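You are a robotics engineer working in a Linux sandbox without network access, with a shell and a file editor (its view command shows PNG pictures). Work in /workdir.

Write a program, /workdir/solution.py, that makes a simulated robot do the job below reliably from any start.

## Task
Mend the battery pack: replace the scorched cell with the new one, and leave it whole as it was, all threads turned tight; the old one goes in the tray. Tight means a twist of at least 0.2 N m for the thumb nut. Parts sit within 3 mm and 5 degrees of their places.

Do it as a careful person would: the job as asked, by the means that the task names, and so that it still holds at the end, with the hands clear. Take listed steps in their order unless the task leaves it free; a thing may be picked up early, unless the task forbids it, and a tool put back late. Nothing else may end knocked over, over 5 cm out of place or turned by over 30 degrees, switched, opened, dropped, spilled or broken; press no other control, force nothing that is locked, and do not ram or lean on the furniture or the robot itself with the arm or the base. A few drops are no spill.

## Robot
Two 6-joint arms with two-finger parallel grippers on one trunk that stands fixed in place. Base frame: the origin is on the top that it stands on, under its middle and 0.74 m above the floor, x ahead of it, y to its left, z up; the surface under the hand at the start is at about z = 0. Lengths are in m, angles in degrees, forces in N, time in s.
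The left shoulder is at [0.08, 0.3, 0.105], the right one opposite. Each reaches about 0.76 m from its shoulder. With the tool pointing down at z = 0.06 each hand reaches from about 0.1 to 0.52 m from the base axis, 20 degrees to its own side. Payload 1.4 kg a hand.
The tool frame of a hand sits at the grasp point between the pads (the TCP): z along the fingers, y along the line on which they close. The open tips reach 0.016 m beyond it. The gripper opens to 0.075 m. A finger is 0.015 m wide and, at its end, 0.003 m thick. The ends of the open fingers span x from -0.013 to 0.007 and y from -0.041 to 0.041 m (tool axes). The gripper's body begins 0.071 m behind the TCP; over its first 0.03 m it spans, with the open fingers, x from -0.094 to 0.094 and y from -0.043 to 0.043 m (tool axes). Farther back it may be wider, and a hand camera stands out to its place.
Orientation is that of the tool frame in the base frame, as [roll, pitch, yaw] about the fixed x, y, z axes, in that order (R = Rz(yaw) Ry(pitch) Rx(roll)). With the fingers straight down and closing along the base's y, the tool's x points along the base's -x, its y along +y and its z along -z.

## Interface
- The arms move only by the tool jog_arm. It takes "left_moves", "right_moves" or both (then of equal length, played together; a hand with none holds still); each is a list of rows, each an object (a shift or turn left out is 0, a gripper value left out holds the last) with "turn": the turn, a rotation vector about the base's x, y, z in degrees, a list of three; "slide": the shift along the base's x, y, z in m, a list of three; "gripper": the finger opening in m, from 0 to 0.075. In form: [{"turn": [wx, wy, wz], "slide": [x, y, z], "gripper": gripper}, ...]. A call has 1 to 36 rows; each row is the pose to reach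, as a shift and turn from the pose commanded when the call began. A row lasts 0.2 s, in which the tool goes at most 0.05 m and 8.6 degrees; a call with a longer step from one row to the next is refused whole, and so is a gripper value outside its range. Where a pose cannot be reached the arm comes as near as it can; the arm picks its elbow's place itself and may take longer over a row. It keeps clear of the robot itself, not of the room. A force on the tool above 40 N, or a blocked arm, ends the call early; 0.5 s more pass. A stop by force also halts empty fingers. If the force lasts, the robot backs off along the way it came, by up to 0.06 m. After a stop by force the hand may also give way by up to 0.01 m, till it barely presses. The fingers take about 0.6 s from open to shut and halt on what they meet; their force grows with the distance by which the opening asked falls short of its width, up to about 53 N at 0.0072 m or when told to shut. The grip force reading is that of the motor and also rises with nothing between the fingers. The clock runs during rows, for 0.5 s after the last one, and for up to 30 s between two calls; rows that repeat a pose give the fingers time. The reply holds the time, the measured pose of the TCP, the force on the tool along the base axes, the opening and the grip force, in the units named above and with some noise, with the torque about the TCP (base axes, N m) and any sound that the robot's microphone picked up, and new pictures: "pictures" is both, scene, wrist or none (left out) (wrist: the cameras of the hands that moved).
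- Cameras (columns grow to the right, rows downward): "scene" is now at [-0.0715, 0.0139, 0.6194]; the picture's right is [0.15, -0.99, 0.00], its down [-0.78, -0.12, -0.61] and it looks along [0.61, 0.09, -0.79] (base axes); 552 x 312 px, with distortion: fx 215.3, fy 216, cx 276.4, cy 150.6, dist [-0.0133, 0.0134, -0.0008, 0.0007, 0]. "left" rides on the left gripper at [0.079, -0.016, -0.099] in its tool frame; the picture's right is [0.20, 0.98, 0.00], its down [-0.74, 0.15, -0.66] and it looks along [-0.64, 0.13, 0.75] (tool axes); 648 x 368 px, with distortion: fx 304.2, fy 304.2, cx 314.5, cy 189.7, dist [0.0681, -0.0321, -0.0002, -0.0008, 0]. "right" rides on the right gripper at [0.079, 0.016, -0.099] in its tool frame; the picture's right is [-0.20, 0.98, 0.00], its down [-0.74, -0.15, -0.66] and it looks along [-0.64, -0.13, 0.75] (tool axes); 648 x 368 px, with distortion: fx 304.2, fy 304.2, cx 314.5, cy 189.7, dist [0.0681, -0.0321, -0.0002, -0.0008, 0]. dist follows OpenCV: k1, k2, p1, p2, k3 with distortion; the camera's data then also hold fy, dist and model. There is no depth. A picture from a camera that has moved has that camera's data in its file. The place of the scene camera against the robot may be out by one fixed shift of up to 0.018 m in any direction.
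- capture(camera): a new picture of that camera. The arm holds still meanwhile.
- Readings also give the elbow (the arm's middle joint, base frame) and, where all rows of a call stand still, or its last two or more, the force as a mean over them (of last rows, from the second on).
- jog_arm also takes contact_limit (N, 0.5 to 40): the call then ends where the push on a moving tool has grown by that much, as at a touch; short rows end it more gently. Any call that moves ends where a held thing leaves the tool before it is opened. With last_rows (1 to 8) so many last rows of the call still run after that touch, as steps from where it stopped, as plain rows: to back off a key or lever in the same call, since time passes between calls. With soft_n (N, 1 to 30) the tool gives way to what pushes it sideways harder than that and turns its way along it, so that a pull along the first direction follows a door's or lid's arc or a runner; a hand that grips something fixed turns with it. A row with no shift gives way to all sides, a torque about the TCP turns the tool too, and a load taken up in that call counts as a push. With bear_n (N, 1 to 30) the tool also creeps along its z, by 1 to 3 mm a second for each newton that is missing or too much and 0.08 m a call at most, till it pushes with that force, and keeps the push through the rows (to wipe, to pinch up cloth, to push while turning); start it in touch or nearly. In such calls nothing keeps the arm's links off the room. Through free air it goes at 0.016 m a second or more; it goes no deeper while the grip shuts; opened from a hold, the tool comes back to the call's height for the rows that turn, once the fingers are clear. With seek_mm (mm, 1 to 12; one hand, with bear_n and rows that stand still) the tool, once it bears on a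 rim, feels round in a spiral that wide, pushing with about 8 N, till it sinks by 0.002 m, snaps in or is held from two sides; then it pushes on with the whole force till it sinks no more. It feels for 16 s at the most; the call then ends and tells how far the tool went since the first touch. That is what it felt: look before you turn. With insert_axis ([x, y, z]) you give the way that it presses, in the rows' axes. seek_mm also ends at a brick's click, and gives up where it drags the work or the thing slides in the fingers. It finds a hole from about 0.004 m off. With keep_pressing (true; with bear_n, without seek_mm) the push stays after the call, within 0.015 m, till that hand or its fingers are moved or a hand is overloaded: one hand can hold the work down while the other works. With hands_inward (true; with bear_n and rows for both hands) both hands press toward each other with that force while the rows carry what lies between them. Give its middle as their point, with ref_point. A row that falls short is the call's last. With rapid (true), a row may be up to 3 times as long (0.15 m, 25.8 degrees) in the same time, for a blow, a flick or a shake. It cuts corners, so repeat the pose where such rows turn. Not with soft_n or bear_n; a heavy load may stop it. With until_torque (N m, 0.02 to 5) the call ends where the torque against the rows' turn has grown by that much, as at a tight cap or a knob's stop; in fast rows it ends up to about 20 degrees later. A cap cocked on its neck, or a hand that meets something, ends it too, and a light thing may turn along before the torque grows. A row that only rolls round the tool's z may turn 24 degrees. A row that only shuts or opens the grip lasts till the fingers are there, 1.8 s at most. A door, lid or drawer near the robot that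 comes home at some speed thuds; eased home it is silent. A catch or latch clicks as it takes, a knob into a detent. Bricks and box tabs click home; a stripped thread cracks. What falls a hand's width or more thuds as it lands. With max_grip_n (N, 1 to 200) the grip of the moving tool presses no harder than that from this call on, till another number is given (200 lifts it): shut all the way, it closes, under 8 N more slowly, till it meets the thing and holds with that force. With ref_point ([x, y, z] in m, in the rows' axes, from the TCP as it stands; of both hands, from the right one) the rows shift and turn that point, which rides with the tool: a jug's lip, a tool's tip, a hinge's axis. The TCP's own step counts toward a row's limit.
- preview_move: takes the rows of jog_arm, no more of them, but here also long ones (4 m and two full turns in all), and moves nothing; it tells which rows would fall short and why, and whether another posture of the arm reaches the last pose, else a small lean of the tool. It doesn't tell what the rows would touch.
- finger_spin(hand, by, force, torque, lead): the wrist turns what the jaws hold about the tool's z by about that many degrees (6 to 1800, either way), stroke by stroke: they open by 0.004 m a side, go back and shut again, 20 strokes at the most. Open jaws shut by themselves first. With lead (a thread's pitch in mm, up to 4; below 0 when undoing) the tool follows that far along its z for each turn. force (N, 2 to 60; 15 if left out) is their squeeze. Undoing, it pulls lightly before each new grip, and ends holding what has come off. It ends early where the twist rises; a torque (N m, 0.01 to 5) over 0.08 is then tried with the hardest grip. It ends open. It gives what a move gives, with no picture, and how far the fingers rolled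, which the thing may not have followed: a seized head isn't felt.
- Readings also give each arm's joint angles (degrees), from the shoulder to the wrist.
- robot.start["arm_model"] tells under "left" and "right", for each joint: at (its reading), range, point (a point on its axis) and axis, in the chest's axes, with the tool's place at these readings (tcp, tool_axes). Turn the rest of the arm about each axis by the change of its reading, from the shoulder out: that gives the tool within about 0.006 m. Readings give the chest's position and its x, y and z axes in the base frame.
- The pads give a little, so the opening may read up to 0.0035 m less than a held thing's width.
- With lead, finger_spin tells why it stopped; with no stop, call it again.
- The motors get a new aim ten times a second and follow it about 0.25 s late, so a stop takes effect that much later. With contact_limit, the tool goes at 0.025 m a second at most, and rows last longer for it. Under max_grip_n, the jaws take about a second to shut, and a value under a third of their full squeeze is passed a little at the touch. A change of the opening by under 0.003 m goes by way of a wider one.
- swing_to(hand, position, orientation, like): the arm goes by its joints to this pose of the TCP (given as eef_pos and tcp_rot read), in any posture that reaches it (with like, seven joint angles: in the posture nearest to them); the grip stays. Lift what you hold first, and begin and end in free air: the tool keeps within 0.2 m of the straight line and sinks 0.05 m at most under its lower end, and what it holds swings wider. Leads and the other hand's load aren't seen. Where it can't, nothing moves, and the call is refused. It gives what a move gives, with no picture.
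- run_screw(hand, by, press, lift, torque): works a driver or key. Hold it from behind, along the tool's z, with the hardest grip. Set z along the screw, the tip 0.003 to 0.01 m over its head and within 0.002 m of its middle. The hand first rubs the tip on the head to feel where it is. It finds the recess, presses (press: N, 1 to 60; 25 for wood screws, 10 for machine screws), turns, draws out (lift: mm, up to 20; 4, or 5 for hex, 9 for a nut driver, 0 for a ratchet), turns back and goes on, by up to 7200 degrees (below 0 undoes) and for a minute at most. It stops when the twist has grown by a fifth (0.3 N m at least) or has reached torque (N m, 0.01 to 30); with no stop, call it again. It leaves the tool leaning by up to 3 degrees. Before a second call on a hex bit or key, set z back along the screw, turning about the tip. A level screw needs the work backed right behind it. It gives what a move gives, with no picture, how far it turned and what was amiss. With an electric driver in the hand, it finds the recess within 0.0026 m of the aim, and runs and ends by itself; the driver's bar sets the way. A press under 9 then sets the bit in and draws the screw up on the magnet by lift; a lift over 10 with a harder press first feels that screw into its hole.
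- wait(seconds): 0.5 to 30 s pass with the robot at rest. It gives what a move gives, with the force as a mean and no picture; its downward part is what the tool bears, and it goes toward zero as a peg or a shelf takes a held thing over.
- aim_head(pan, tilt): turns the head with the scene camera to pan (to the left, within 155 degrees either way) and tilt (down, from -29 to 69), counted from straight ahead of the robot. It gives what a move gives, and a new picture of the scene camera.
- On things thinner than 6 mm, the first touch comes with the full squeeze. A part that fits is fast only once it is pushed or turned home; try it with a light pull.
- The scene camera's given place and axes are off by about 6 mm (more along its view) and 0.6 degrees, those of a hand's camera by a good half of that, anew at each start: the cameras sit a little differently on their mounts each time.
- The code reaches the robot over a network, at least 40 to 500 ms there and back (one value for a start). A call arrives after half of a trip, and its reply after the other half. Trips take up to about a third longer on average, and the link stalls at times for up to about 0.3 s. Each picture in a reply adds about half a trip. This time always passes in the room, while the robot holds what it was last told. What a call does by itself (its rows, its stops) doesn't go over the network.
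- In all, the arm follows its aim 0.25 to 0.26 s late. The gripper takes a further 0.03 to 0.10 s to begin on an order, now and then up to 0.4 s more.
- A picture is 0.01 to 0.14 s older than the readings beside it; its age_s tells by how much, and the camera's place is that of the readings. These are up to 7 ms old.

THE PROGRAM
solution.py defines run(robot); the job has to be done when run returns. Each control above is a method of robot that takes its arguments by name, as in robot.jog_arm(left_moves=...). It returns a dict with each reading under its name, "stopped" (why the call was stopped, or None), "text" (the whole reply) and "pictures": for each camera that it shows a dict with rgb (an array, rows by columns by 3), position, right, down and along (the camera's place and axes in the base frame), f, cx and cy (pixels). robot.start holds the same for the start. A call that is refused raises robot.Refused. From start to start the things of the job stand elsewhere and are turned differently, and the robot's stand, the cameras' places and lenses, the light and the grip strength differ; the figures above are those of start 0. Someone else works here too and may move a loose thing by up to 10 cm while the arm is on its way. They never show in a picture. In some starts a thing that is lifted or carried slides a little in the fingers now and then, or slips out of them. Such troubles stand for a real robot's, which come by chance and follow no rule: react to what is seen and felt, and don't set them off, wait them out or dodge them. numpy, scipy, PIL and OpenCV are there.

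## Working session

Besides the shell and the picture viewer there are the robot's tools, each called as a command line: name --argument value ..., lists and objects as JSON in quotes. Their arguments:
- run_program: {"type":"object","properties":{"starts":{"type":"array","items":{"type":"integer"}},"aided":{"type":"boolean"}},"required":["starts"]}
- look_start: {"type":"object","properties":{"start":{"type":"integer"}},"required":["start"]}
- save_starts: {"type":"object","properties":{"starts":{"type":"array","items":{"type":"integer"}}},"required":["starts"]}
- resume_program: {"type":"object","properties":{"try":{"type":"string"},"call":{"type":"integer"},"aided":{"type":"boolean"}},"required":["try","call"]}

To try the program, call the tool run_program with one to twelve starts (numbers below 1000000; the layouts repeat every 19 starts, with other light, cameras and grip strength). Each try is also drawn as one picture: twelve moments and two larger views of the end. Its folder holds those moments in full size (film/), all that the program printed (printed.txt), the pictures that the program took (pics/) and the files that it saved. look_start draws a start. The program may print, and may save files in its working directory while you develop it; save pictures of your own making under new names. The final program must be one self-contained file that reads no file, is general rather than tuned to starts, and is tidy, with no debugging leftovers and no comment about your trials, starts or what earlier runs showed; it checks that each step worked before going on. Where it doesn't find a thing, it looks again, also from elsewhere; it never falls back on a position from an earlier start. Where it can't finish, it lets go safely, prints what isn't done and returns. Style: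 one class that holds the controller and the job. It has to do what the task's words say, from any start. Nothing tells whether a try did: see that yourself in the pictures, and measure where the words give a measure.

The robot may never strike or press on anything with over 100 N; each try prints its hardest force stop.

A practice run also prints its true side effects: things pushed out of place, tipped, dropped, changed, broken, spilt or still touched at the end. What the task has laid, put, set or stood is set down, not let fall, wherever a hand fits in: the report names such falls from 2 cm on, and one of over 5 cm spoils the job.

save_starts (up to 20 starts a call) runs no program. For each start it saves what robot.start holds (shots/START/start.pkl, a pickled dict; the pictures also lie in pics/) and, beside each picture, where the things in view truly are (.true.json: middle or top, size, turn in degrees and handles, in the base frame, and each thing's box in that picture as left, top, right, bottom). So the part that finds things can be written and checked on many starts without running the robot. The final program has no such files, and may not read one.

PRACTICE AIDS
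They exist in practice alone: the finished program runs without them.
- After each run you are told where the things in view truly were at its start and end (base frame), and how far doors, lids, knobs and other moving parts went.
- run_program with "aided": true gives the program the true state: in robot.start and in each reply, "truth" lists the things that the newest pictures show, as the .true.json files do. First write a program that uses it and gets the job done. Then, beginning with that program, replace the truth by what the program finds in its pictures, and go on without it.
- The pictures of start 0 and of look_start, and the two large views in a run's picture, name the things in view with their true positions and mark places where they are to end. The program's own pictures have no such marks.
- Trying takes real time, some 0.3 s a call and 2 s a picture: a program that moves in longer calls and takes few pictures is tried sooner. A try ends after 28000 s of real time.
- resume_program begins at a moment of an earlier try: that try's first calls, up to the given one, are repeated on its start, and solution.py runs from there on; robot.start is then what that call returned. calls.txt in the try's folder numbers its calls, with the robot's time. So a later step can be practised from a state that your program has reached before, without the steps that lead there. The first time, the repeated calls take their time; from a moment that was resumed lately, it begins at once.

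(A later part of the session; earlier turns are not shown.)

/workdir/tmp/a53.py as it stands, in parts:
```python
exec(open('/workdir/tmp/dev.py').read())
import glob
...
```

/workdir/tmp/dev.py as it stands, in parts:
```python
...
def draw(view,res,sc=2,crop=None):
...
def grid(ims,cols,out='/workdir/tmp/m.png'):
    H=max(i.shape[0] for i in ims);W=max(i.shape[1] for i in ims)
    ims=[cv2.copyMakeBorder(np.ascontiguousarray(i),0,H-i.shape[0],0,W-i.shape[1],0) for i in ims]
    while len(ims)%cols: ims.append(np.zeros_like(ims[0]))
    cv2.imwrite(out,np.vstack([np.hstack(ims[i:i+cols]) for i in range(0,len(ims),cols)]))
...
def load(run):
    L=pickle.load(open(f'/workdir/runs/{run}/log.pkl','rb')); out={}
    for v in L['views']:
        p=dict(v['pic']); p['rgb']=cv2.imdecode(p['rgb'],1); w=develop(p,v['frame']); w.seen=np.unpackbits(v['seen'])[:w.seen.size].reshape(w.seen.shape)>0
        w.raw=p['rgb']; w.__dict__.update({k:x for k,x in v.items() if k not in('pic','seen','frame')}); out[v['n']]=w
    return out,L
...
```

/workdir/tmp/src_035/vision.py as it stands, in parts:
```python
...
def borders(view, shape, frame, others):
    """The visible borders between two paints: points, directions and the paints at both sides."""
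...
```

run_program --starts '[38,39,40,41,42,43,44,45,46,47,48,49]' --aided false

```text
start 38: the program ran to its end; ended at 1414 s after 471 calls; force stops 0; side effects: none; picture: runs/035_start38/film.png
truly, at the start (base frame, m): pack base middle [0.35, -0.027, 0.047], turned -120.0 degrees; cell middle [0.378, 0.022, 0.038], turned -120.0 degrees; cell middle [0.367, 0.002, 0.038], turned -120.0 degrees; cell middle [0.355, -0.017, 0.038], turned -120.0 degrees; cell middle [0.472, 0.365, 0.033], turned -21.0 degrees; cell middle [0.332, -0.057, 0.038], turned -120.0 degrees; cell middle [0.321, -0.077, 0.038], turned -120.0 degrees; cell spacer middle [0.35, -0.027, 0.067], turned -120.0 degrees; contact board middle [0.35, -0.027, 0.081], turned -120.0 degrees; thumb nut middle [0.391, 0.044, 0.083], turned -120.0 degrees; thumb nut middle [0.309, -0.098, 0.083], turned -120.0 degrees; scorched cell middle [0.344, -0.037, 0.038], turned -120.0 degrees; pack scrap top [0.415, 0.207, 0.004], turned 18.0 degrees; tray middle [0.415, 0.207, 0.018], turned 18.0 degrees; cell holder middle [0.573, 0.361, 0.012], turned -135.0 degrees; leaflet middle [0.574, -0.082, 0.133], turned -143.0 degrees
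truly, at the end (base frame, m): pack base middle [0.35, -0.03, 0.047], turned -120.0 degrees; cell middle [0.379, 0.02, 0.038], turned -120.0 degrees; cell middle [0.367, 0.0, 0.038], turned -119.0 degrees; cell middle [0.356, -0.02, 0.038], turned -119.0 degrees; cell middle [0.344, -0.04, 0.038], turned 161.0 degrees; cell middle [0.333, -0.06, 0.038], turned -120.0 degrees; cell middle [0.322, -0.079, 0.038], turned -119.0 degrees; cell spacer middle [0.35, -0.03, 0.067], turned -120.0 degrees; contact board middle [0.35, -0.03, 0.081], turned -120.0 degrees; thumb nut middle [0.391, 0.041, 0.083], turned 143.0 degrees; thumb nut middle [0.31, -0.101, 0.083], turned 22.0 degrees; scorched cell middle [0.414, 0.212, 0.037], turned 46.0 degrees; pack scrap top [0.414, 0.216, 0.004], turned 12.0 degrees; leaflet middle [0.574, -0.082, 0.133], turned -143.0 degrees; tray middle [0.414, 0.216, 0.018], turned 12.0 degrees
Trying again: the fingers missed the nut 0 | The pack is mended.

start 39: the program ran to its end; ended at 1580 s after 558 calls; force stops 0; side effects: none; picture: runs/035_start39/film.png
truly, at the start (base frame, m): pack base middle [0.251, 0.069, 0.047], turned -133.0 degrees; cell middle [0.395, 0.194, 0.033], turned -62.0 degrees; cell spacer middle [0.251, 0.069, 0.067], turned -133.0 degrees; contact board middle [0.251, 0.069, 0.081], turned -133.0 degrees; thumb nut middle [0.306, 0.129, 0.083], turned -133.0 degrees; thumb nut middle [0.195, 0.008, 0.083], turned -133.0 degrees; pack scrap top [0.552, 0.297, 0.004], turned -135.0 degrees; tray middle [0.552, 0.297, 0.018], turned -135.0 degrees; cell holder middle [0.502, 0.431, 0.012], turned -135.0 degrees; leaflet middle [0.369, -0.055, 0.133], turned -140.0 degrees
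truly, at the end (base frame, m): pack base middle [0.249, 0.069, 0.047], turned -133.0 degrees; cell middle [0.288, 0.111, 0.038], turned -133.0 degrees; cell middle [0.272, 0.094, 0.038], turned -132.0 degrees; cell middle [0.256, 0.078, 0.038], turned -133.0 degrees; cell middle [0.241, 0.061, 0.038], turned -17.0 degrees; cell middle [0.225, 0.044, 0.038], turned -134.0 degrees; cell middle [0.209, 0.028, 0.038], turned -132.0 degrees; cell spacer middle [0.249, 0.07, 0.067], turned -133.0 degrees; contact board middle [0.249, 0.07, 0.081], turned -133.0 degrees; thumb nut middle [0.305, 0.129, 0.083], turned -74.0 degrees; thumb nut middle [0.193, 0.01, 0.083], turned -86.0 degrees; scorched cell middle [0.504, 0.287, 0.037], turned -75.0 degrees; pack scrap top [0.552, 0.297, 0.004], turned -135.0 degrees; leaflet middle [0.393, -0.075, 0.133], turned -135.0 degrees; tray middle [0.552, 0.297, 0.018], turned -135.0 degrees
Trying again: the lid doesn't go home | Trying again: the lid doesn't go home | Trying again: the fingers missed the nut 1 | The pack is mended.

start 40: the program ran to its end; ended at 1090 s after 423 calls; force stops 0; side effects: none; picture: runs/035_start40/film.png
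truly, at the start (base frame, m): pack base middle [0.406, -0.234, 0.047], turned -142.0 degrees; cell middle [0.451, -0.199, 0.038], turned -142.0 degrees; cell middle [0.433, -0.213, 0.038], turned -142.0 degrees; cell middle [0.415, -0.227, 0.038], turned -142.0 degrees; cell middle [0.13, -0.108, 0.033], turned 125.0 degrees; cell middle [0.379, -0.256, 0.038], turned -142.0 degrees; cell middle [0.36, -0.27, 0.038], turned -142.0 degrees; cell spacer middle [0.406, -0.234, 0.067], turned -142.0 degrees; contact board middle [0.406, -0.234, 0.081], turned -142.0 degrees; thumb nut middle [0.47, -0.184, 0.083], turned -142.0 degrees; thumb nut middle [0.341, -0.285, 0.083], turned -142.0 degrees; scorched cell middle [0.397, -0.242, 0.038], turned -142.0 degrees; pack scrap top [0.304, 0.021, 0.004], turned -45.0 degrees; tray middle [0.304, 0.021, 0.018], turned -45.0 degrees; cell holder middle [0.17, -0.028, 0.012], turned -45.0 degrees; leaflet middle [0.683, -0.121, 0.133], turned -58.0 degrees
truly, at the end (base frame, m): pack base middle [0.406, -0.235, 0.047], turned -141.0 degrees; cell middle [0.451, -0.198, 0.038], turned -141.0 degrees; cell middle [0.433, -0.213, 0.038], turned -141.0 degrees; cell middle [0.415, -0.227, 0.038], turned -141.0 degrees; cell middle [0.397, -0.242, 0.038], turned 120.0 degrees; cell middle [0.379, -0.256, 0.038], turned -141.0 degrees; cell middle [0.362, -0.271, 0.038], turned -141.0 degrees; cell spacer middle [0.406, -0.234, 0.067], turned -141.0 degrees; contact board middle [0.406, -0.234, 0.081], turned -141.0 degrees; thumb nut middle [0.47, -0.183, 0.083], turned 31.0 degrees; thumb nut middle [0.343, -0.286, 0.083], turned 55.0 degrees; scorched cell middle [0.306, 0.025, 0.037], turned 139.0 degrees; pack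 scrap top [0.304, 0.021, 0.004], turned -45.0 degrees; tray middle [0.304, 0.021, 0.018], turned -45.0 degrees; cell holder middle [0.17, -0.028, 0.012], turned -45.0 degrees; leaflet middle [0.683, -0.121, 0.133], turned -58.0 degrees
The pack is mended.

start 41: the program ran to its end; ended at 1326 s after 495 calls; force stops 0; side effects: none; picture: runs/035_start41/film.png
truly, at the start (base frame, m): pack base middle [0.347, -0.276, 0.047], turned -48.0 degrees; cell middle [0.329, -0.14, 0.033], turned 104.0 degrees; cell spacer middle [0.347, -0.276, 0.067], turned -48.0 degrees; contact board middle [0.347, -0.276, 0.081], turned -48.0 degrees; thumb nut middle [0.292, -0.215, 0.083], turned -48.0 degrees; thumb nut middle [0.402, -0.336, 0.083], turned -48.0 degrees; pack scrap top [0.304, 0.021, 0.004], turned -45.0 degrees; tray middle [0.304, 0.021, 0.018], turned -45.0 degrees; cell holder middle [0.17, -0.028, 0.012], turned -45.0 degrees; leaflet middle [0.706, -0.157, 0.133], turned -63.0 degrees
truly, at the end (base frame, m): pack base middle [0.35, -0.279, 0.047], turned -48.0 degrees; cell middle [0.311, -0.237, 0.038], turned -49.0 degrees; cell middle [0.327, -0.254, 0.038], turned -48.0 degrees; cell middle [0.342, -0.271, 0.038], turned -48.0 degrees; cell middle [0.357, -0.288, 0.038], turned -85.0 degrees; cell middle [0.372, -0.305, 0.038], turned -48.0 degrees; cell middle [0.388, -0.322, 0.038], turned -47.0 degrees; cell spacer middle [0.349, -0.279, 0.067], turned -48.0 degrees; contact board middle [0.349, -0.279, 0.081], turned -48.0 degrees; thumb nut middle [0.295, -0.218, 0.083], turned 6.0 degrees; thumb nut middle [0.404, -0.34, 0.083], turned -7.0 degrees; scorched cell middle [0.304, 0.026, 0.037], turned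 -68.0 degrees; pack scrap top [0.304, 0.021, 0.004], turned -45.0 degrees; tray middle [0.304, 0.021, 0.018], turned -45.0 degrees; cell holder middle [0.17, -0.028, 0.012], turned -45.0 degrees; leaflet middle [0.706, -0.157, 0.133], turned -63.0 degrees
Trying again: the lid doesn't go in | The pack is mended.

start 42: the program ran to its end; ended at 668 s after 174 calls; force stops 0; side effects: none; picture: runs/035_start42/film.png
truly, at the start (base frame, m): pack base middle [0.426, -0.246, 0.047], turned -23.0 degrees; cell middle [0.373, -0.224, 0.038], turned -23.0 degrees; cell middle [0.394, -0.233, 0.038], turned -23.0 degrees; cell middle [0.415, -0.242, 0.038], turned -23.0 degrees; cell middle [0.245, -0.194, 0.033], turned 30.0 degrees; cell middle [0.458, -0.259, 0.038], turned -23.0 degrees; cell middle [0.479, -0.268, 0.038], turned -23.0 degrees; cell spacer middle [0.426, -0.246, 0.067], turned -23.0 degrees; contact board middle [0.426, -0.246, 0.081], turned -23.0 degrees; thumb nut middle [0.35, -0.214, 0.083], turned -23.0 degrees; thumb nut middle [0.501, -0.278, 0.083], turned -23.0 degrees; scorched cell middle [0.437, -0.251, 0.038], turned -23.0 degrees; pack scrap top [0.331, -0.008, 0.004], turned 125.0 degrees; tray middle [0.331, -0.008, 0.018], turned 125.0 degrees; cell holder middle [0.099, 0.042, 0.012], turned -45.0 degrees; leaflet middle [0.576, 0.035, 0.133], turned -46.0 degrees
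truly, at the end (base frame, m): pack base middle [0.319, -0.348, 0.047], turned -51.0 degrees; cell middle [0.283, -0.304, 0.039], turned -50.0 degrees; cell middle [0.297, -0.322, 0.039], turned -50.0 degrees; cell middle [0.312, -0.339, 0.039], turned -50.0 degrees; cell middle [0.243, -0.338, 0.033], turned -19.0 degrees; cell middle [0.342, -0.375, 0.039], turned -50.0 degrees; cell middle [0.356, -0.392, 0.039], turned -50.0 degrees; cell spacer middle [0.319, -0.348, 0.067], turned -50.0 degrees; contact board middle [0.319, -0.348, 0.081], turned -50.0 degrees; thumb nut middle [0.188, -0.177, 0.008], turned 36.0 degrees; thumb nut middle [0.371, -0.411, 0.086], turned 39.0 degrees; scorched cell middle [0.327, -0.357, 0.039], turned -50.0 degrees; pack scrap top [0.331, -0.008, 0.004], turned 125.0 degrees; tray middle [0.331, -0.008, 0.018], turned 125.0 degrees; cell holder middle [0.099, 0.042, 0.012], turned -45.0 degrees; leaflet middle [0.576, 0.035, 0.133], turned -46.0 degrees
Trying again: the fingers missed the nut 1 | Trying again: the nut 1 hasn't come off | Trying again: the nut 1 hasn't come off | Trying again: the nut 1 hasn't come off | Stopped, as the nut 1 hasn't come off. Not done: take off the second n

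start 43: the program ran to its end; ended at 813 s after 254 calls; force stops 0; side effects: none; picture: runs/035_start43/film.png
truly, at the start (base frame, m): pack base middle [0.277, 0.023, 0.047], turned -131.0 degrees; cell middle [0.269, -0.1, 0.033], turned -139.0 degrees; cell spacer middle [0.277, 0.023, 0.067], turned -131.0 degrees; contact board middle [0.277, 0.023, 0.081], turned -131.0 degrees; thumb nut middle [0.331, 0.085, 0.083], turned -131.0 degrees; thumb nut middle [0.224, -0.039, 0.083], turned -131.0 degrees; pack scrap top [0.481, 0.085, 0.004], turned -135.0 degrees; leaflet middle [0.398, -0.302, 0.133], turned -130.0 degrees; cell holder middle [0.431, 0.219, 0.012], turned -135.0 degrees; tray middle [0.481, 0.085, 0.018], turned -135.0 degrees
truly, at the end (base frame, m): pack base middle [0.133, 0.014, 0.047], turned -41.0 degrees; cell middle [0.089, 0.053, 0.039], turned -41.0 degrees; cell middle [0.106, 0.037, 0.039], turned -41.0 degrees; cell middle [0.124, 0.022, 0.039], turned -41.0 degrees; cell middle [0.141, 0.007, 0.039], turned -59.0 degrees; cell middle [0.158, -0.009, 0.039], turned -41.0 degrees; cell middle [0.176, -0.024, 0.039], turned -41.0 degrees; cell spacer middle [0.132, 0.014, 0.067], turned -41.0 degrees; contact board middle [0.132, 0.014, 0.081], turned -42.0 degrees; thumb nut middle [0.035, 0.04, 0.008], turned 78.0 degrees; thumb nut middle [0.321, 0.02, 0.008], turned 88.0 degrees; scorched cell middle [0.447, 0.069, 0.037], turned -143.0 degrees; pack scrap top [0.481, 0.085, 0.004], turned -135.0 degrees; leaflet middle [0.398, -0.302, 0.133], turned -130.0 degrees; tray middle [0.481, 0.085, 0.018], turned -135.0 degrees; cell holder middle [0.431, 0.219, 0.012], turned -135.0 degrees
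ng again: the nut 1 hasn't come off | Trying again: the hand can't get at the nut 0 | Trying again: the hand can't get at the nut 0 | Trying again: the hand can't get at the nut 0 | Trying again: the hand can't get at the nut 0 | Stopped, as the hand can't get at the nut 0. Not done: fit the first n

start 44: the program ran to its end; ended at 1482 s after 480 calls; force stops 0; side effects: none; picture: runs/035_start44/film.png
truly, at the start (base frame, m): pack base middle [0.423, -0.157, 0.047], turned -39.0 degrees; cell middle [0.378, -0.121, 0.038], turned -39.0 degrees; cell middle [0.396, -0.136, 0.038], turned -39.0 degrees; cell middle [0.414, -0.15, 0.038], turned -39.0 degrees; cell middle [0.231, -0.295, 0.033], turned -59.0 degrees; cell middle [0.45, -0.179, 0.038], turned -39.0 degrees; cell middle [0.468, -0.193, 0.038], turned -39.0 degrees; cell spacer middle [0.423, -0.157, 0.067], turned -39.0 degrees; contact board middle [0.423, -0.157, 0.081], turned -39.0 degrees; thumb nut middle [0.359, -0.106, 0.083], turned -39.0 degrees; thumb nut middle [0.487, -0.209, 0.083], turned -39.0 degrees; scorched cell middle [0.432, -0.164, 0.038], turned -39.0 degrees; pack scrap top [0.304, 0.021, 0.004], turned -45.0 degrees; tray middle [0.304, 0.021, 0.018], turned -45.0 degrees; cell holder middle [0.17, -0.028, 0.012], turned -45.0 degrees; leaflet middle [0.664, -0.077, 0.133], turned -40.0 degrees
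truly, at the end (base frame, m): pack base middle [0.423, -0.16, 0.047], turned -39.0 degrees; cell middle [0.379, -0.124, 0.038], turned -39.0 degrees; cell middle [0.397, -0.138, 0.038], turned -39.0 degrees; cell middle [0.415, -0.153, 0.038], turned -39.0 degrees; cell middle [0.432, -0.168, 0.038], turned -13.0 degrees; cell middle [0.45, -0.182, 0.038], turned -40.0 degrees; cell middle [0.468, -0.196, 0.038], turned -39.0 degrees; cell spacer middle [0.423, -0.16, 0.067], turned -39.0 degrees; contact board middle [0.423, -0.16, 0.081], turned -39.0 degrees; thumb nut middle [0.36, -0.108, 0.083], turned 51.0 degrees; thumb nut middle [0.487, -0.212, 0.083], turned 133.0 degrees; scorched cell middle [0.302, 0.022, 0.037], turned 139.0 degrees; pack scrap top [0.304, 0.021, 0.004], turned -45.0 degrees; tray middle [0.304, 0.021, 0.018], turned -45.0 degrees; cell holder middle [0.17, -0.028, 0.012], turned -45.0 degrees; leaflet middle [0.664, -0.077, 0.133], turned -40.0 degrees
Trying again: a place is out of the arm's reach | Trying again: the nut 0 doesn't go home | The pack is mended.

start 45: the program ran to its end; ended at 1169 s after 440 calls; force stops 0; side effects: none; picture: runs/035_start45/film.png
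truly, at the start (base frame, m): pack base middle [0.434, -0.23, 0.047], turned -79.0 degrees; cell middle [0.424, -0.174, 0.038], turned -79.0 degrees; cell middle [0.428, -0.196, 0.038], turned -79.0 degrees; cell middle [0.432, -0.219, 0.038], turned -79.0 degrees; cell middle [0.187, -0.181, 0.033], turned 102.0 degrees; cell middle [0.441, -0.264, 0.038], turned -79.0 degrees; cell middle [0.445, -0.287, 0.038], turned -79.0 degrees; cell spacer middle [0.434, -0.23, 0.067], turned -79.0 degrees; contact board middle [0.434, -0.23, 0.081], turned -79.0 degrees; thumb nut middle [0.419, -0.15, 0.083], turned -79.0 degrees; thumb nut middle [0.45, -0.311, 0.083], turned -79.0 degrees; scorched cell middle [0.437, -0.242, 0.038], turned -79.0 degrees; pack scrap top [0.339, 0.057, 0.004], turned -45.0 degrees; tray middle [0.339, 0.057, 0.018], turned -45.0 degrees; cell holder middle [0.205, 0.007, 0.012], turned -45.0 degrees; leaflet middle [0.691, -0.015, 0.133], turned -45.0 degrees
truly, at the end (base frame, m): pack base middle [0.437, -0.231, 0.047], turned -80.0 degrees; cell middle [0.426, -0.174, 0.038], turned -80.0 degrees; cell middle [0.43, -0.197, 0.038], turned -79.0 degrees; cell middle [0.434, -0.22, 0.038], turned -79.0 degrees; cell middle [0.439, -0.243, 0.038], turned 111.0 degrees; cell middle [0.443, -0.265, 0.038], turned -80.0 degrees; cell middle [0.447, -0.287, 0.038], turned -79.0 degrees; cell spacer middle [0.436, -0.231, 0.067], turned -80.0 degrees; contact board middle [0.436, -0.231, 0.081], turned -80.0 degrees; thumb nut middle [0.422, -0.15, 0.083], turned 154.0 degrees; thumb nut middle [0.451, -0.312, 0.083], turned -66.0 degrees; scorched cell middle [0.342, 0.053, 0.037], turned -150.0 degrees; pack scrap top [0.339, 0.057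, 0.004], turned -45.0 degrees; tray middle [0.339, 0.057, 0.018], turned -45.0 degrees; cell holder middle [0.205, 0.007, 0.012], turned -45.0 degrees; leaflet middle [0.691, -0.015, 0.133], turned -45.0 degrees
The pack is mended.

start 46: the program ran to its end; ended at 1249 s after 480 calls; force stops 0; side effects: none; picture: runs/035_start46/film.png
truly, at the start (base frame, m): pack base middle [0.184, -0.015, 0.047], turned -178.0 degrees; cell middle [0.577, 0.237, 0.033], turned 99.0 degrees; cell spacer middle [0.184, -0.015, 0.067], turned -178.0 degrees; contact board middle [0.184, -0.015, 0.081], turned -178.0 degrees; thumb nut middle [0.266, -0.011, 0.083], turned -178.0 degrees; thumb nut middle [0.102, -0.018, 0.083], turned -178.0 degrees; pack scrap top [0.395, 0.078, 0.004], turned -121.0 degrees; cell holder middle [0.502, 0.29, 0.012], turned -135.0 degrees; tray middle [0.395, 0.078, 0.018], turned -121.0 degrees; leaflet middle [0.51, -0.118, 0.133], turned -125.0 degrees
truly, at the end (base frame, m): pack base middle [0.188, -0.005, 0.047], turned -177.0 degrees; cell middle [0.246, -0.002, 0.038], turned -177.0 degrees; cell middle [0.222, -0.003, 0.038], turned -176.0 degrees; cell middle [0.199, -0.004, 0.038], turned -177.0 degrees; cell middle [0.177, -0.006, 0.038], turned -98.0 degrees; cell middle [0.154, -0.007, 0.038], turned -178.0 degrees; cell middle [0.131, -0.008, 0.038], turned -177.0 degrees; cell spacer middle [0.188, -0.005, 0.067], turned -177.0 degrees; contact board middle [0.188, -0.005, 0.081], turned -177.0 degrees; thumb nut middle [0.27, -0.001, 0.083], turned -150.0 degrees; thumb nut middle [0.106, -0.01, 0.083], turned 1.0 degrees; scorched cell middle [0.394, 0.077, 0.037], turned 59.0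 degrees; pack scrap top [0.395, 0.078, 0.004], turned -121.0 degrees; tray middle [0.395, 0.078, 0.018], turned -121.0 degrees; leaflet middle [0.51, -0.118, 0.133], turned -125.0 degrees; cell holder middle [0.502, 0.29, 0.012], turned -135.0 degrees
Trying again: the nut 1 doesn't go home | The pack is mended.

start 47: the program ran to its end; ended at 1170 s after 434 calls; force stops 0; side effects: none; picture: runs/035_start47/film.png
truly, at the start (base frame, m): pack base middle [0.378, -0.263, 0.047], turned -3.0 degrees; cell middle [0.123, -0.15, 0.033], turned -90.0 degrees; cell spacer middle [0.378, -0.263, 0.067], turned -3.0 degrees; contact board middle [0.378, -0.263, 0.081], turned -3.0 degrees; thumb nut middle [0.296, -0.259, 0.083], turned -3.0 degrees; thumb nut middle [0.46, -0.266, 0.083], turned -3.0 degrees; pack scrap top [0.313, -0.016, 0.004], turned 155.0 degrees; tray middle [0.313, -0.016, 0.018], turned 155.0 degrees; cell holder middle [0.134, 0.007, 0.012], turned -45.0 degrees; leaflet middle [0.641, -0.023, 0.133], turned -48.0 degrees
truly, at the end (base frame, m): pack base middle [0.379, -0.264, 0.047], turned -3.0 degrees; cell spacer middle [0.379, -0.264, 0.067], turned -3.0 degrees; contact board middle [0.379, -0.264, 0.081], turned -3.0 degrees; thumb nut middle [0.297, -0.26, 0.083], turned -93.0 degrees; thumb nut middle [0.461, -0.268, 0.083], turned -138.0 degrees; scorched cell middle [0.319, -0.016, 0.037], turned 156.0 degrees; pack scrap top [0.313, -0.016, 0.004], turned 155.0 degrees; tray middle [0.313, -0.016, 0.018], turned 155.0 degrees; cell holder middle [0.134, 0.007, 0.012], turned -45.0 degrees; leaflet middle [0.641, -0.023, 0.133], turned -48.0 degrees
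The pack is mended.

start 48: the program ran to its end; ended at 1063 s after 428 calls; force stops 0; side effects: none; picture: runs/035_start48/film.png
truly, at the start (base frame, m): pack base middle [0.3, -0.205, 0.047], turned -38.0 degrees; cell middle [0.424, -0.147, 0.033], turned 142.0 degrees; cell spacer middle [0.3, -0.205, 0.067], turned -38.0 degrees; contact board middle [0.3, -0.205, 0.081], turned -38.0 degrees; thumb nut middle [0.236, -0.154, 0.083], turned -38.0 degrees; thumb nut middle [0.364, -0.256, 0.083], turned -38.0 degrees; pack scrap top [0.396, -0.014, 0.004], turned -59.0 degrees; tray middle [0.396, -0.014, 0.018], turned -59.0 degrees; cell holder middle [0.17, 0.042, 0.012], turned -45.0 degrees; leaflet middle [0.669, -0.017, 0.133], turned -48.0 degrees
truly, at the end (base frame, m): pack base middle [0.3, -0.204, 0.047], turned -38.0 degrees; cell middle [0.255, -0.168, 0.038], turned -38.0 degrees; cell middle [0.273, -0.183, 0.038], turned -38.0 degrees; cell middle [0.291, -0.197, 0.038], turned -38.0 degrees; cell middle [0.309, -0.211, 0.038], turned 107.0 degrees; cell middle [0.328, -0.225, 0.038], turned -38.0 degrees; cell middle [0.345, -0.239, 0.038], turned -38.0 degrees; cell spacer middle [0.3, -0.204, 0.067], turned -38.0 degrees; contact board middle [0.3, -0.204, 0.081], turned -38.0 degrees; thumb nut middle [0.236, -0.153, 0.083], turned -102.0 degrees; thumb nut middle [0.365, -0.254, 0.083], turned 133.0 degrees; scorched cell middle [0.394, -0.014, 0.037], turned 136.0 degrees; pack scrap top [0.396, -0.014, 0.004], turned -59.0 degrees; tray middle [0.396, -0.014, 0.018], turned -59.0 degrees; cell holder middle [0.17, 0.042, 0.012], turned -45.0 degrees; leaflet middle [0.669, -0.017, 0.133],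 turned -48.0 degrees
The pack is mended.

start 49: the program ran to its end; ended at 492 s after 184 calls; force stops 0; side effects: none; picture: runs/035_start49/film.png
truly, at the start (base frame, m): pack base middle [0.449, -0.249, 0.047], turned -14.0 degrees; cell middle [0.393, -0.234, 0.038], turned -14.0 degrees; cell middle [0.415, -0.24, 0.038], turned -14.0 degrees; cell middle [0.438, -0.246, 0.038], turned -14.0 degrees; cell middle [0.345, -0.171, 0.033], turned -47.0 degrees; cell middle [0.482, -0.257, 0.038], turned -14.0 degrees; cell middle [0.505, -0.263, 0.038], turned -14.0 degrees; cell spacer middle [0.449, -0.249, 0.067], turned -14.0 degrees; contact board middle [0.449, -0.249, 0.081], turned -14.0 degrees; thumb nut middle [0.369, -0.228, 0.083], turned -14.0 degrees; thumb nut middle [0.528, -0.269, 0.083], turned -14.0 degrees; scorched cell middle [0.46, -0.251, 0.038], turned -14.0 degrees; pack scrap top [0.332, -0.023, 0.004], turned 122.0 degrees; tray middle [0.332, -0.023, 0.018], turned 122.0 degrees; cell holder middle [0.134, 0.007, 0.012], turned -45.0 degrees; leaflet middle [0.604, -0.022, 0.133], turned -48.0 degrees
truly, at the end (base frame, m): pack base middle [0.333, -0.259, 0.047], turned -10.0 degrees; cell middle [0.276, -0.249, 0.039], turned -9.0 degrees; cell middle [0.299, -0.253, 0.039], turned -9.0 degrees; cell middle [0.322, -0.257, 0.039], turned -9.0 degrees; cell middle [0.389, -0.309, 0.009], turned -94.0 degrees; cell middle [0.367, -0.265, 0.039], turned -9.0 degrees; cell middle [0.39, -0.268, 0.039], turned -9.0 degrees; cell spacer middle [0.379, -0.161, 0.006], turned -1.0 degrees; contact board middle [0.379, -0.161, 0.02], turned -1.0 degrees; thumb nut middle [0.278, -0.358, 0.008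], turned -83.0 degrees; thumb nut middle [0.418, -0.398, 0.008], turned -56.0 degrees; scorched cell middle [0.338, -0.028, 0.037], turned 120.0 degrees; pack scrap top [0.332, -0.023, 0.004], turned 122.0 degrees; tray middle [0.332, -0.023, 0.018], turned 122.0 degrees; cell holder middle [0.134, 0.007, 0.012], turned -45.0 degrees; leaflet middle [0.604, -0.022, 0.133], turned -48.0 degrees
Trying again: the new cell slipped out of the fingers | Trying again: the hand can't get at the new cell | Trying again: the hand can't get at the new cell | Trying again: the hand can't get at the new cell | Stopped, as the hand can't get at the new cell. Not done: fit the new
```

```bash
cd /workdir; cat > tmp/lg.sh <<'E'
# lg.sh run from to
awk -v a=$2 -v b=$3 '/^#/{n=substr($1,2)+0} n>=a && n<=b' /workdir/runs/$1/log.txt | grep -v "stops so far" | sed 's/t=[0-9]* r=[0-9]* //; s/  */ /g; s/\[ /[/g; s/ \]/]/g; s/off \[[^]]*\]//' | cut -c1-${4:-150}
E
for s in 38 39 40 41 42 43 44 45 46 47 48 49; do echo "== $s"; awk '/^#/{n=$1} /Trying|Stopped|Error/{print n,$0} /nut height/{printf "%s ",$0; nl=1} END{if(nl)print ""}' runs/035_start$s/log.txt | cut -c1-130; done
```

```text
== 38
#376 Trying again: the fingers missed the nut 0
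>> nut height 0.5 support 0.98 89 >> nut height 2.3 support 0.62 33 
== 39
#221 Trying again: the lid doesn't go home
#251 Trying again: the lid doesn't go home
#507 Trying again: the fingers missed the nut 1
>> nut height 0.4 support 0.89 68 >> nut height 0.6 support 0.74 67 
== 40
>> nut height 0.3 support 0.85 51 >> nut height 1.0 support 0.78 63 
== 41
#255 Trying again: the lid doesn't go in
>> nut height 0.4 support 0.86 86 >> nut height 0.4 support 0.93 56 
== 42
#125 Trying again: the fingers missed the nut 1
#135 Trying again: the nut 1 hasn't come off
#147 Trying again: the nut 1 hasn't come off
#159 Trying again: the nut 1 hasn't come off
#174 Stopped, as the nut 1 hasn't come off. Not done: take off the second nut, take off the board and spacer, put the scorched cel
== 43
#123 Trying again: the nut 1 hasn't come off
#138 Trying again: the nut 1 hasn't come off
#153 Trying again: the nut 1 hasn't come off
#244 Trying again: the hand can't get at the nut 0
#246 Trying again: the hand can't get at the nut 0
#248 Trying again: the hand can't get at the nut 0
#250 Trying again: the hand can't get at the nut 0
#254 Stopped, as the hand can't get at the nut 0. Not done: fit the first nut, run the first nut down, fit the second nut, run the
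== 44
#21 Trying again: a place is out of the arm's reach
#220 Trying again: the nut 0 doesn't go home
>> nut height 0.5 support 0.94 80 >> nut height 0.5 support 1.00 54 
== 45
>> nut height 0.5 support 0.99 83 >> nut height 0.4 support 0.94 74 
== 46
#280 Trying again: the nut 1 doesn't go home
>> nut height 0.4 support 1.00 29 >> nut height 0.6 support 0.96 73 
== 47
>> nut height 0.2 support 1.00 36 >> nut height 0.3 support 0.85 57 
== 48
>> nut height 0.0 support 0.64 48 >> nut height 0.5 support 1.00 38 
== 49
#169 Trying again: the new cell slipped out of the fingers
#176 Trying again: the hand can't get at the new cell
#178 Trying again: the hand can't get at the new cell
#180 Trying again: the hand can't get at the new cell
#184 Stopped, as the hand can't get at the new cell. Not done: fit the new cell, fit the spacer and board, fit the first nut, run 
```

```bash
cd /workdir; grep -h "came_off" runs/035*/log.txt | awk '{printf "%s %s %s; ", $5,$7,$9}'; echo; bash tmp/lg.sh 035_start42 95 174
```

```text
True 15.2 0.93; True 18.6 0.93; True 13.4 0.93; True 14.2 0.92; True 11.2 0.92; True 14.3 0.84; True 11.8 0.91; True 9.7 0.92; True 15.4 0.87; False 1.4 0.86; False 2.1 0.85; False 1.8 0.86; False 1.1 0.87; True 11.3 0.86; False 14.1 0.24; False 8.2 0.15; False -1.0 0.86; True 10.1 0.78; True 11.9 0.93; True 9.2 0.91; True 12.5 0.93; True 11.0 0.92; True 12.1 0.91; True 13.5 0.91; True 11.5 0.90; True 15.0 0.90; True 15.4 0.91; True 12.3 0.90; True 13.8 0.90; True 15.4 0.88; 
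#96 pack 0.83 751 [2.3 5.2 0. -0.5 -0.2 2.7]  at [379.1 -252.5] -15.9
#99 pack poor 0.64 470 [-27.4 11.2 -0.4 0.2 0.8 2.]
#99 pack 0.64 470 [-27.4 11.2 -0.4 0.2 0.8 2.]  at [355.4 -239.] -13.0
#102 pack poor 0.51 365 [-24. -1.3 -0.3 0.2 0.2 -3.6]
#103 pack 0.87 579 [-31.7 1.4 0.4 -0.1 -0.5 -3.2]  at [320.8 -237.1] -16.0
#106 pack poor 0.47 344 [-19.4 -6.8 -0.6 0. 0.3 -6.6]
#107 pack 0.83 555 [-30.1 -2.4 -0.3 -0.2 -0.1 -6.3]  at [290.5 -239.] -22.3
#110 pack 0.80 621 [-17. -12.2 -0.1 -0. 0.1 -9.2]  at [274.1 -251.4] -31.6
#113 pack 0.77 630 [-2.5 -18.7 -0.3 -0.1 0.1 -9.7]  at [271.8 -269.8] -41.2
#116 pack poor 0.43 395 [10.6 -15.1 1.7 1.2 -1.2 -4.2]
#117 pack 0.71 650 [18.5 -24.2 0.1 1.1 -1.7 -4.]  at [280. -294.8] -43.5
#120 pack poor 0.44 392 [10.7 -18.8 0.6 -0. -0.4 -5.1]
#121 pack 0.67 621 [15.3 -24.7 0.1 -0.1 -0.3 -5.2]  at [286. -305.] -45.5
#123 pack poor 0.42 391 [16.2 -21.1 0.9 -0.2 -0.5 -3.]
#124 pack poor 0.64 609 [18.9 -25. 0.1 0. -0.1 -3.4]
#124 pack 0.64 609 [18.9 -25. 0.1 0. -0.1 -3.4]  at [309.5 -345.3] -52.1
#125 grip 0.000 tool [347.9 -381.5 103.5] F [1.8, -0.6, 1.2] [-0.02, 0.02, 0.01] gap 0.0002 14.9
Trying again: the fingers missed the nut 1
#126 grip 0.010 tool [347.9 -381.6 103.5] F [-0.8, 0.2, -0.3] [0.0, -0.02, 0.04] gap 0.01 0.1
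#127 move [347.9 -381.6 143.5] miss [-0.8 -0. 0.5 0.2 -0. -0.] F [-0.7, -0.1, -0.4]
#128 travel to [360. -410. 119.] [-30. 3. 102. 71. 2. 109.] room 9 miss [1.5 -2.4 -1.3 -0. -0.1 -0.1]
#129 pack poor 0.63 557 [11.3 -6.9 -0.7 -0.1 -1.7 -1.9]
#129 pack 0.63 557 [11.3 -6.9 -0.7 -0.1 -1.7 -1.9]  at [310.2 -348.7] -53.2
#130 move [359.3 -414.4 104.3] miss [1.5 1.5 0. 0.1 -0.1 0.1] F [-1.4, 1.4, -0.9]
#131 move [359.3 -414.4 104.3] miss [0.3 1.7 -0.1 0.3 0.2 0.1] F [2.6, -1.7, 1.6]
#132 grip 0.000 tool [359.6 -414.7 104.6] F [-1.1, 1.4, 0.2] [-0.01, -0.03, 0.03] gap 0.0234 34.2
#134 move [360.7 -416.4 117.9] miss [2.9 -2. 3.5 -0.9 -0.8 0.1] F [-2.1, 0.2, -4.5]
#135 came_off False lift 1.4 support 0.86 undone [2160. 2435.]
 !! 136 stopped in row 4 (right hand): the held thing left the tool; the commanded pose is now the measured one ['stopped in row 4 (right hand): the h
Trying again: the nut 1 hasn't come off
#137 grip 0.014 tool [360.8 -415.2 109.2] F [-1.4, -0.3, -0.5] [0.03, -0.06, 0.05] gap 0.0145 0.1
#138 move [360.8 -415.2 149.2] miss [-0.4 0.1 0.2 -0. 0.1 0.] F [0.2, 0.4, 0.1]
#140 travel to [359. -414. 119.] [-31. 4. 102. 71. 2. 110.] room 9 miss [0.4 -0.9 0.1 0.1 -0.1 -0.2]
#141 pack 0.67 617 [8.4 -4.4 -1.1 -1.1 -0.2 -0.9]  at [316.8 -347.6] -54.1
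#142 move [364.9 -414. 104.3] miss [0.4 0.7 0.8 -0.3 0.1 -0.1] F [-2.4, 0.1, -0.9]
#143 move [364.9 -414. 104.3] miss [0.3 -0.2 0.2 0.1 -0.2 0.4] F [-1.5, 0.0, -1.3]
#144 grip 0.000 tool [364.8 -414. 104.3] F [-0.8, 0.3, -0.4] [0.01, -0.01, 0.01] gap 0.0232 35.5
#146 move [364.9 -413.6 115.8] miss [1.3 -1.8 2.9 -0.5 -0.4 -0.2] F [-0.4, -0.7, -3.4]
#147 came_off False lift 2.1 support 0.85 undone [2160. 2668.]
Trying again: the nut 1 hasn't come off
#149 grip 0.034 tool [365.4 -414.7 105.8] F [0.3, 0.0, -1.1] [0.01, 0.02, -0.02] gap 0.0334 0.1
#150 move [365.4 -414.7 145.8] miss [-1.4 0.1 -1.7 0.3 0.7 -0.1] F [-0.6, -0.4, -0.9]
#152 travel to [365. -414. 119.] [-30. 5. 99. 72. 2. 109.] room 9 miss [0.7 0.2 -2.4 -0.4 -0.4 -0.3]
#153 pack poor 0.63 549 [5.5 -4.1 -0. -0. -1.7 1.2]
#153 pack 0.63 549 [5.5 -4.1 -0. -0. -1.7 1.2]  at [314.5 -348.5] -52.9
#154 move [364. -413.9 104.3] miss [-0.4 0.3 -1.2 -0.2 -0.1 -0.] F [1.2, -1.0, 0.7]
#155 move [364. -413.9 104.3] miss [-0. -0.4 1.6 0. 0.3 0.1] F [-1.1, 1.0, -0.6]
#156 grip 0.000 tool [364.1 -413.5 102.6] F [-0.7, 0.2, -0.1] [-0.05, -0.1, -0.04] gap 0.0238 34.8
#158 move [362.5 -414.2 117.5] miss [2.4 -1.4 5. -0.4 -0.6 -0.2] F [0.0, -0.9, -4.0]
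#159 came_off False lift 1.8 support 0.86 undone [2160. 2902.]
Trying again: the nut 1 hasn't come off
#161 grip 0.034 tool [363.9 -414.4 108.5] F [1.2, -0.2, -0.1] [0.04, 0.06, -0.03] gap 0.0337 0.1
#162 move [363.9 -414.4 148.5] miss [-3.6 1.4 -2.6 0.5 1.1 -0.] F [-0.4, 0.0, -1.4]
#164 travel to [364. -414. 119.] [-30. 5. 100. 72. 2. 110.] room 9 miss [-0.3 0.2 -3.1 -0.2 -0.3 -0.4]
#165 pack poor 0.65 561 [8.2 -1.6 -0.7 0.1 -1.8 1.1]
#165 pack 0.65 561 [8.2 -1.6 -0.7 0.1 -1.8 1.1]  at [313.1 -348.7] -52.0
#166 move [363.6 -413.4 104.3] miss [-0.4 0.1 1.3 -0.2 -0.1 0.1] F [0.8, 0.1, 0.7]
#167 move [363.6 -413.4 104.3] miss [-0.4 -0.4 -0.7 0.1 0.3 0.1] F [-0.9, 0.3, 0.3]
#168 grip 0.000 tool [364. -412.9 105.1] F [1.0, 0.2, 0.3] [0.02, -0.01, 0.01] gap 0.0237 35.4
#170 move [361.7 -414.7 119.3] miss [0.6 -1.9 5.2 -0.7 -0.4 -0.] F [-0.3, -0.9, -2.9]
#171 came_off False lift 1.1 support 0.87 undone [2160. 3135.]
#173 grip 0.034 tool [364.8 -413.8 108.7] F [2.9, -1.2, 1.4] [-0.01, 0.08, -0.01] gap 0.0337 0.0
#174 move [364.8 -413.8 148.7] miss [-1.6 -0. -1.3 0.2 0.3 -0.] F [1.0, 0.2, -0.4]
Stopped, as the nut 1 hasn't come off. Not done: take off the second nut, take off the board and spacer, put the scorched cell in the tray, fit the ne
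#174 MARK end
```

```bash
cd /workdir; bash tmp/lg.sh 035_start42 0 96 140 | grep -v "move \[" 
```

```text
#0 MARK choose_arm
#1 survey tray 0.97 (349,-17 y119) pack 0.56 (440,-257 y-24) holder 0.85 (117,35 y132) leaflet 0.62 (523,-43 y-45) new cell 0.58 (254,-202 y
#2 MARK get_bearings
#3 travel to [371. -258. 169.] [7. 10. 83. 78. -1. 7.] room 22 miss [1.9 1.3 2.1 -0.2 -0.6 -0.1]
#4 pack poor 0.53 323 [5.1 16.5 4.4 2.4 3.4 -178.5]
#4 pack 0.84 515 [0. 0. 6.9 1.6 -3.8 0.1]  at [428.8 -245.4] -23.1
 slot None [inf inf inf inf inf inf]
#5 survey tray 0.97 (349,-17 y119) pack 0.56 (440,-257 y-24) holder 0.86 (114,33 y132) leaflet 0.62 (523,-43 y-45) new cell 0.58 (254,-202 y
#6 travel to [395. -305. 160.] [1. 11. 83. 77. 10. -58.] room 55 miss [0.5 -1.7 -1.6 -0.1 0.1 0.3]
#7 pack 0.87 631 [0.4 -0.1 -0.4 0. -0.3 -0.]  at [429.2 -247.1] -24.7
 slot 3 [0.55 0.58 0.56 -0.11 0.63 0.61]
#8 travel to [380. -197. 160.] [16. 12. 82. 77. -7. 59.] room 49 miss [-2. 0.6 -0. -0. 0. -0.2]
#9 pack 0.86 604 [-0.1 1.7 0.5 0.7 -0.3 0.]  at [428.9 -245.9] -23.4
#9 MARK bring_pack_near
#10 travel to [429. -246. 118.] [5. 27. 72. 77. 1. 28.] room 9 miss [0.3 0.1 -1.3 0.7 0.8 -0.1]
#11 pack 0.84 463 [-1.3 -0.9 -0.4 0.1 0. -0.]  at [428.2 -246.6] -23.6
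#14 grip 0.000 tool [429.9 -245.9 77.8] F [0.9, 0.7, 1.0] [0.02, -0.05, -0.03] gap 0.0264 59.4
#18 touch [370.6 -245.2 70.8] miss [1.3 -0.3 -7.7 -0.4 0.1 0.] F [2.4, 0.2, -2.0]
#19 grip 0.038 tool [370.3 -244. 80.3] F [3.5, 0.7, 0.2] [-0.07, 0.04, -0.01] gap 0.0383 0.0
#21 pack 0.89 458 [0.4 1. 0.1 0. 0.1 0.2]  at [368.1 -244.9] -23.3
#21 MARK stand_up new cell
#22 travel to [235. -188. 112.] [68. -26. 134. 66. -50. 87.] room 26 miss [0.2 -0.9 0.6 -0.1 -0.3 -0.2]
#23 sight new cell True 0.89 65 [10.8 -1.7 -0.1 0.1 0. -0.] at [253.6 -192.1 32.4]
#24 travel to [246. -189. 112.] [64. -27. 135. 62. -51. 81.] room 23 miss [-0.1 0.8 -1.2 0.1 0.4 -0.4]
#25 sight new cell True 0.92 67 [0.5 -0.7 -0. 0. 0. -0.] at [254.1 -192.8 32.4]
#27 refine new cell 0.76 97 [-7.4 4.3 2.8 0.6 -0.3 -0.]
#29 grip 0.000 tool [247.4 -189.5 51.5] F [-0.4, 1.2, 0.4] [0.01, 0.01, -0.01] gap 0.0173 34.6
#30 travel to [250. -357. 37.] [-37. 25. 112. 73. 16. 19.] room 18 miss [-0.4 -0.2 1.4 0.4 0.8 0.4]
#31 in hand new cell 0.89 78 [2. 0.1 -6.5 -0.1 2.3 0.1] [12.4 0.1 11.2]
#32 touch [248.3 -354.5 6.8] miss [1.1 -0.7 -10.1 -1. -1.1 0.5] F [0.6, -2.8, 4.8]
#33 touch [247.1 -353.7 16.4] miss [-1.6 1.1 -2.1 0.1 0.2 0.1] F [-0.6, -0.3, 1.0]
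#34 grip 0.027 tool [248.7 -354.6 18.6] F [-2.0, 0.3, -0.4] [-0.01, -0.04, -0.03] gap 0.0269 0.1
#36 refine new cell 0.85 95 [1.7 -3.2 1.6 0. 0. -0.6]
#39 grip 0.000 tool [234.8 -333.1 23.2] F [0.4, 2.0, 0.3] [0.01, -0.02, -0.02] gap 0.0169 35.5
#40 travel to [234. -351. 65.] [-68. 11. 136. 68. 39. 38.] room 22 miss [0.5 -0.1 1.6 0.3 -0.7 -0.2]
#41 in hand new cell 0.86 83 [-2.2 0.1 1.6 0.1 -0.4 0.1] [-4.1 0.1 18.9]
#42 touch [233.7 -350.8 43.8] miss [-0.4 -2.5 -2.5 -0.8 -0.1 0.5] F [0.2, 3.7, 1.7]
#43 touch [234.1 -348.4 45.7] miss [-0.4 0.2 -0.5 0. -0. 0.1] F [0.2, 1.2, 0.5]
#44 grip 0.031 tool [234.6 -348.6 46.2] F [-0.4, 1.0, -0.3] [-0.03, 0.02, 0.05] gap 0.0311 0.1
#46 sight new cell True 0.85 76 [0.9 2.5 -0.1 -0.1 0.1 -0.] at [240.9 -337.5 32.9]
#46 MARK take_nut_off 0
#47 travel to [293. -212. 119.] [11. -13. 117. 72. 2. 110.] room 9 miss [0.7 -1.1 -2.2 -0.5 0.1 0.3]
#48 pack 0.91 839 [-0.7 0.7 0.3 0.2 -0.1 0.]  at [367.4 -245.] -23.2
#53 pack 0.82 789 [1.3 -0.7 0.3 0.5 0.1 1.2]  at [368.4 -246.3] -21.9
#56 pack 0.81 773 [1.1 -0.9 -0.1 0.1 0.2 0.7]  at [369.7 -247.2] -21.0
#59 pack 0.81 774 [2. -1.9 -0.1 0.1 0.1 0.8]  at [371.5 -248.4] -20.0
#62 pack 0.80 758 [1.5 -1.1 -0.3 -0.2 0.1 0.6]  at [373.2 -249.1] -19.5
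#65 pack 0.81 758 [0.6 -0.9 -0. 0. 0.1 0.3]  at [374.4 -249.9] -19.0
#68 pack 0.82 775 [1.3 -0.8 0.3 -0.1 -0. 0.4]  at [375.5 -250.6] -18.6
#71 pack 0.82 784 [0.6 -1.1 0.2 0.2 -0. 0.5]  at [376.1 -251.7] -18.0
#74 pack 0.81 776 [-0.2 -0.2 -0.3 0. 0.2 0.5]  at [376.6 -252.5] -17.6
#76 pack 0.80 757 [-0.2 -1.1 0.1 -0. -0. 0.7]  at [376.4 -253.5] -17.0
#77 grip 0.000 tool [298.1 -228.4 104.] F [0.1, -1.1, 0.0] [0.04, -0.03, 0.02] gap 0.0237 34.8
#80 came_off True lift 15.4 support 0.87 undone [2206. 0.]
#82 in hand nut 0 0.83 85 [0.4 -0.3 1.6 -0.1 3.2 0.] [-0.7 -0.3 25.]
#82 pack 0.88 699 [3.5 -1.1 1.6 -0.5 -0.1 0.2]  at [379.6 -253.3] -17.1
#83 travel to [200. -182. 45.] [51. -17. 136. 55. 4. -42.] room 20 miss [1.1 0.5 -0.1 0.1 -0.2 0.3]
#84 in hand nut 0 0.92 101 [0.1 0.1 -0.3 0. -2.4 -0.] [-0.6 -0.3 24.7]
#85 touch [199.7 -180.9 20.7] miss [0.8 -1. -4.1 -0.3 0. -0.1] F [-0.8, -1.6, 1.4]
#86 touch [198.9 -180. 24.3] miss [0.8 -1.2 -1.4 -0.2 -0. -0.3] F [0.4, 1.0, -0.3]
#87 grip 0.038 tool [198. -178.7 25.7] F [-1.2, -1.4, -1.1] [0.04, -0.01, -0.05] gap 0.0375 0.1
#88 MARK take_nut_off 1
#90 travel to [458. -278. 119.] [-4. 20. 82. 74. 2. 110.] room 9 miss [0.7 -0.1 2.4 0.2 -0. -0.2]
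#91 pack 0.86 687 [-1. -3.7 -0.6 -0.3 -0.2 -0.1]  at [378.2 -255.] -17.8
#96 pack 0.83 751 [2.3 5.2 0. -0.5 -0.2 2.7]  at [379.1 -252.5] -15.9
```

```bash
cd /workdir; cat > tmp/vw.py <<'E'
exec(open('/workdir/tmp/dev.py').read())
V,L=load(sys.argv[1]); ims=[]
for n in map(int,sys.argv[2:]):
    n=min(V,key=lambda k:abs(k-n)); v=V[n]; shape=np.vstack(list(v.fitted.values()))
    e=borders(v,shape,v.pack,[]); r=Record(edges=e,frame=v.pack,sure=np.zeros(len(e.points)),miss=np.zeros(len(e.points)))
    im=draw(v,[r],1).copy(); cv2.putText(im,str(n),(5,20),0,0.7,(255,255,0),2); ims.append(im)
grid(ims,3 if len(ims)>4 else 2)
E
python3 tmp/vw.py 035_start42 90 93 96 99 103 107 113 121 129
```

```text
(no output)
```

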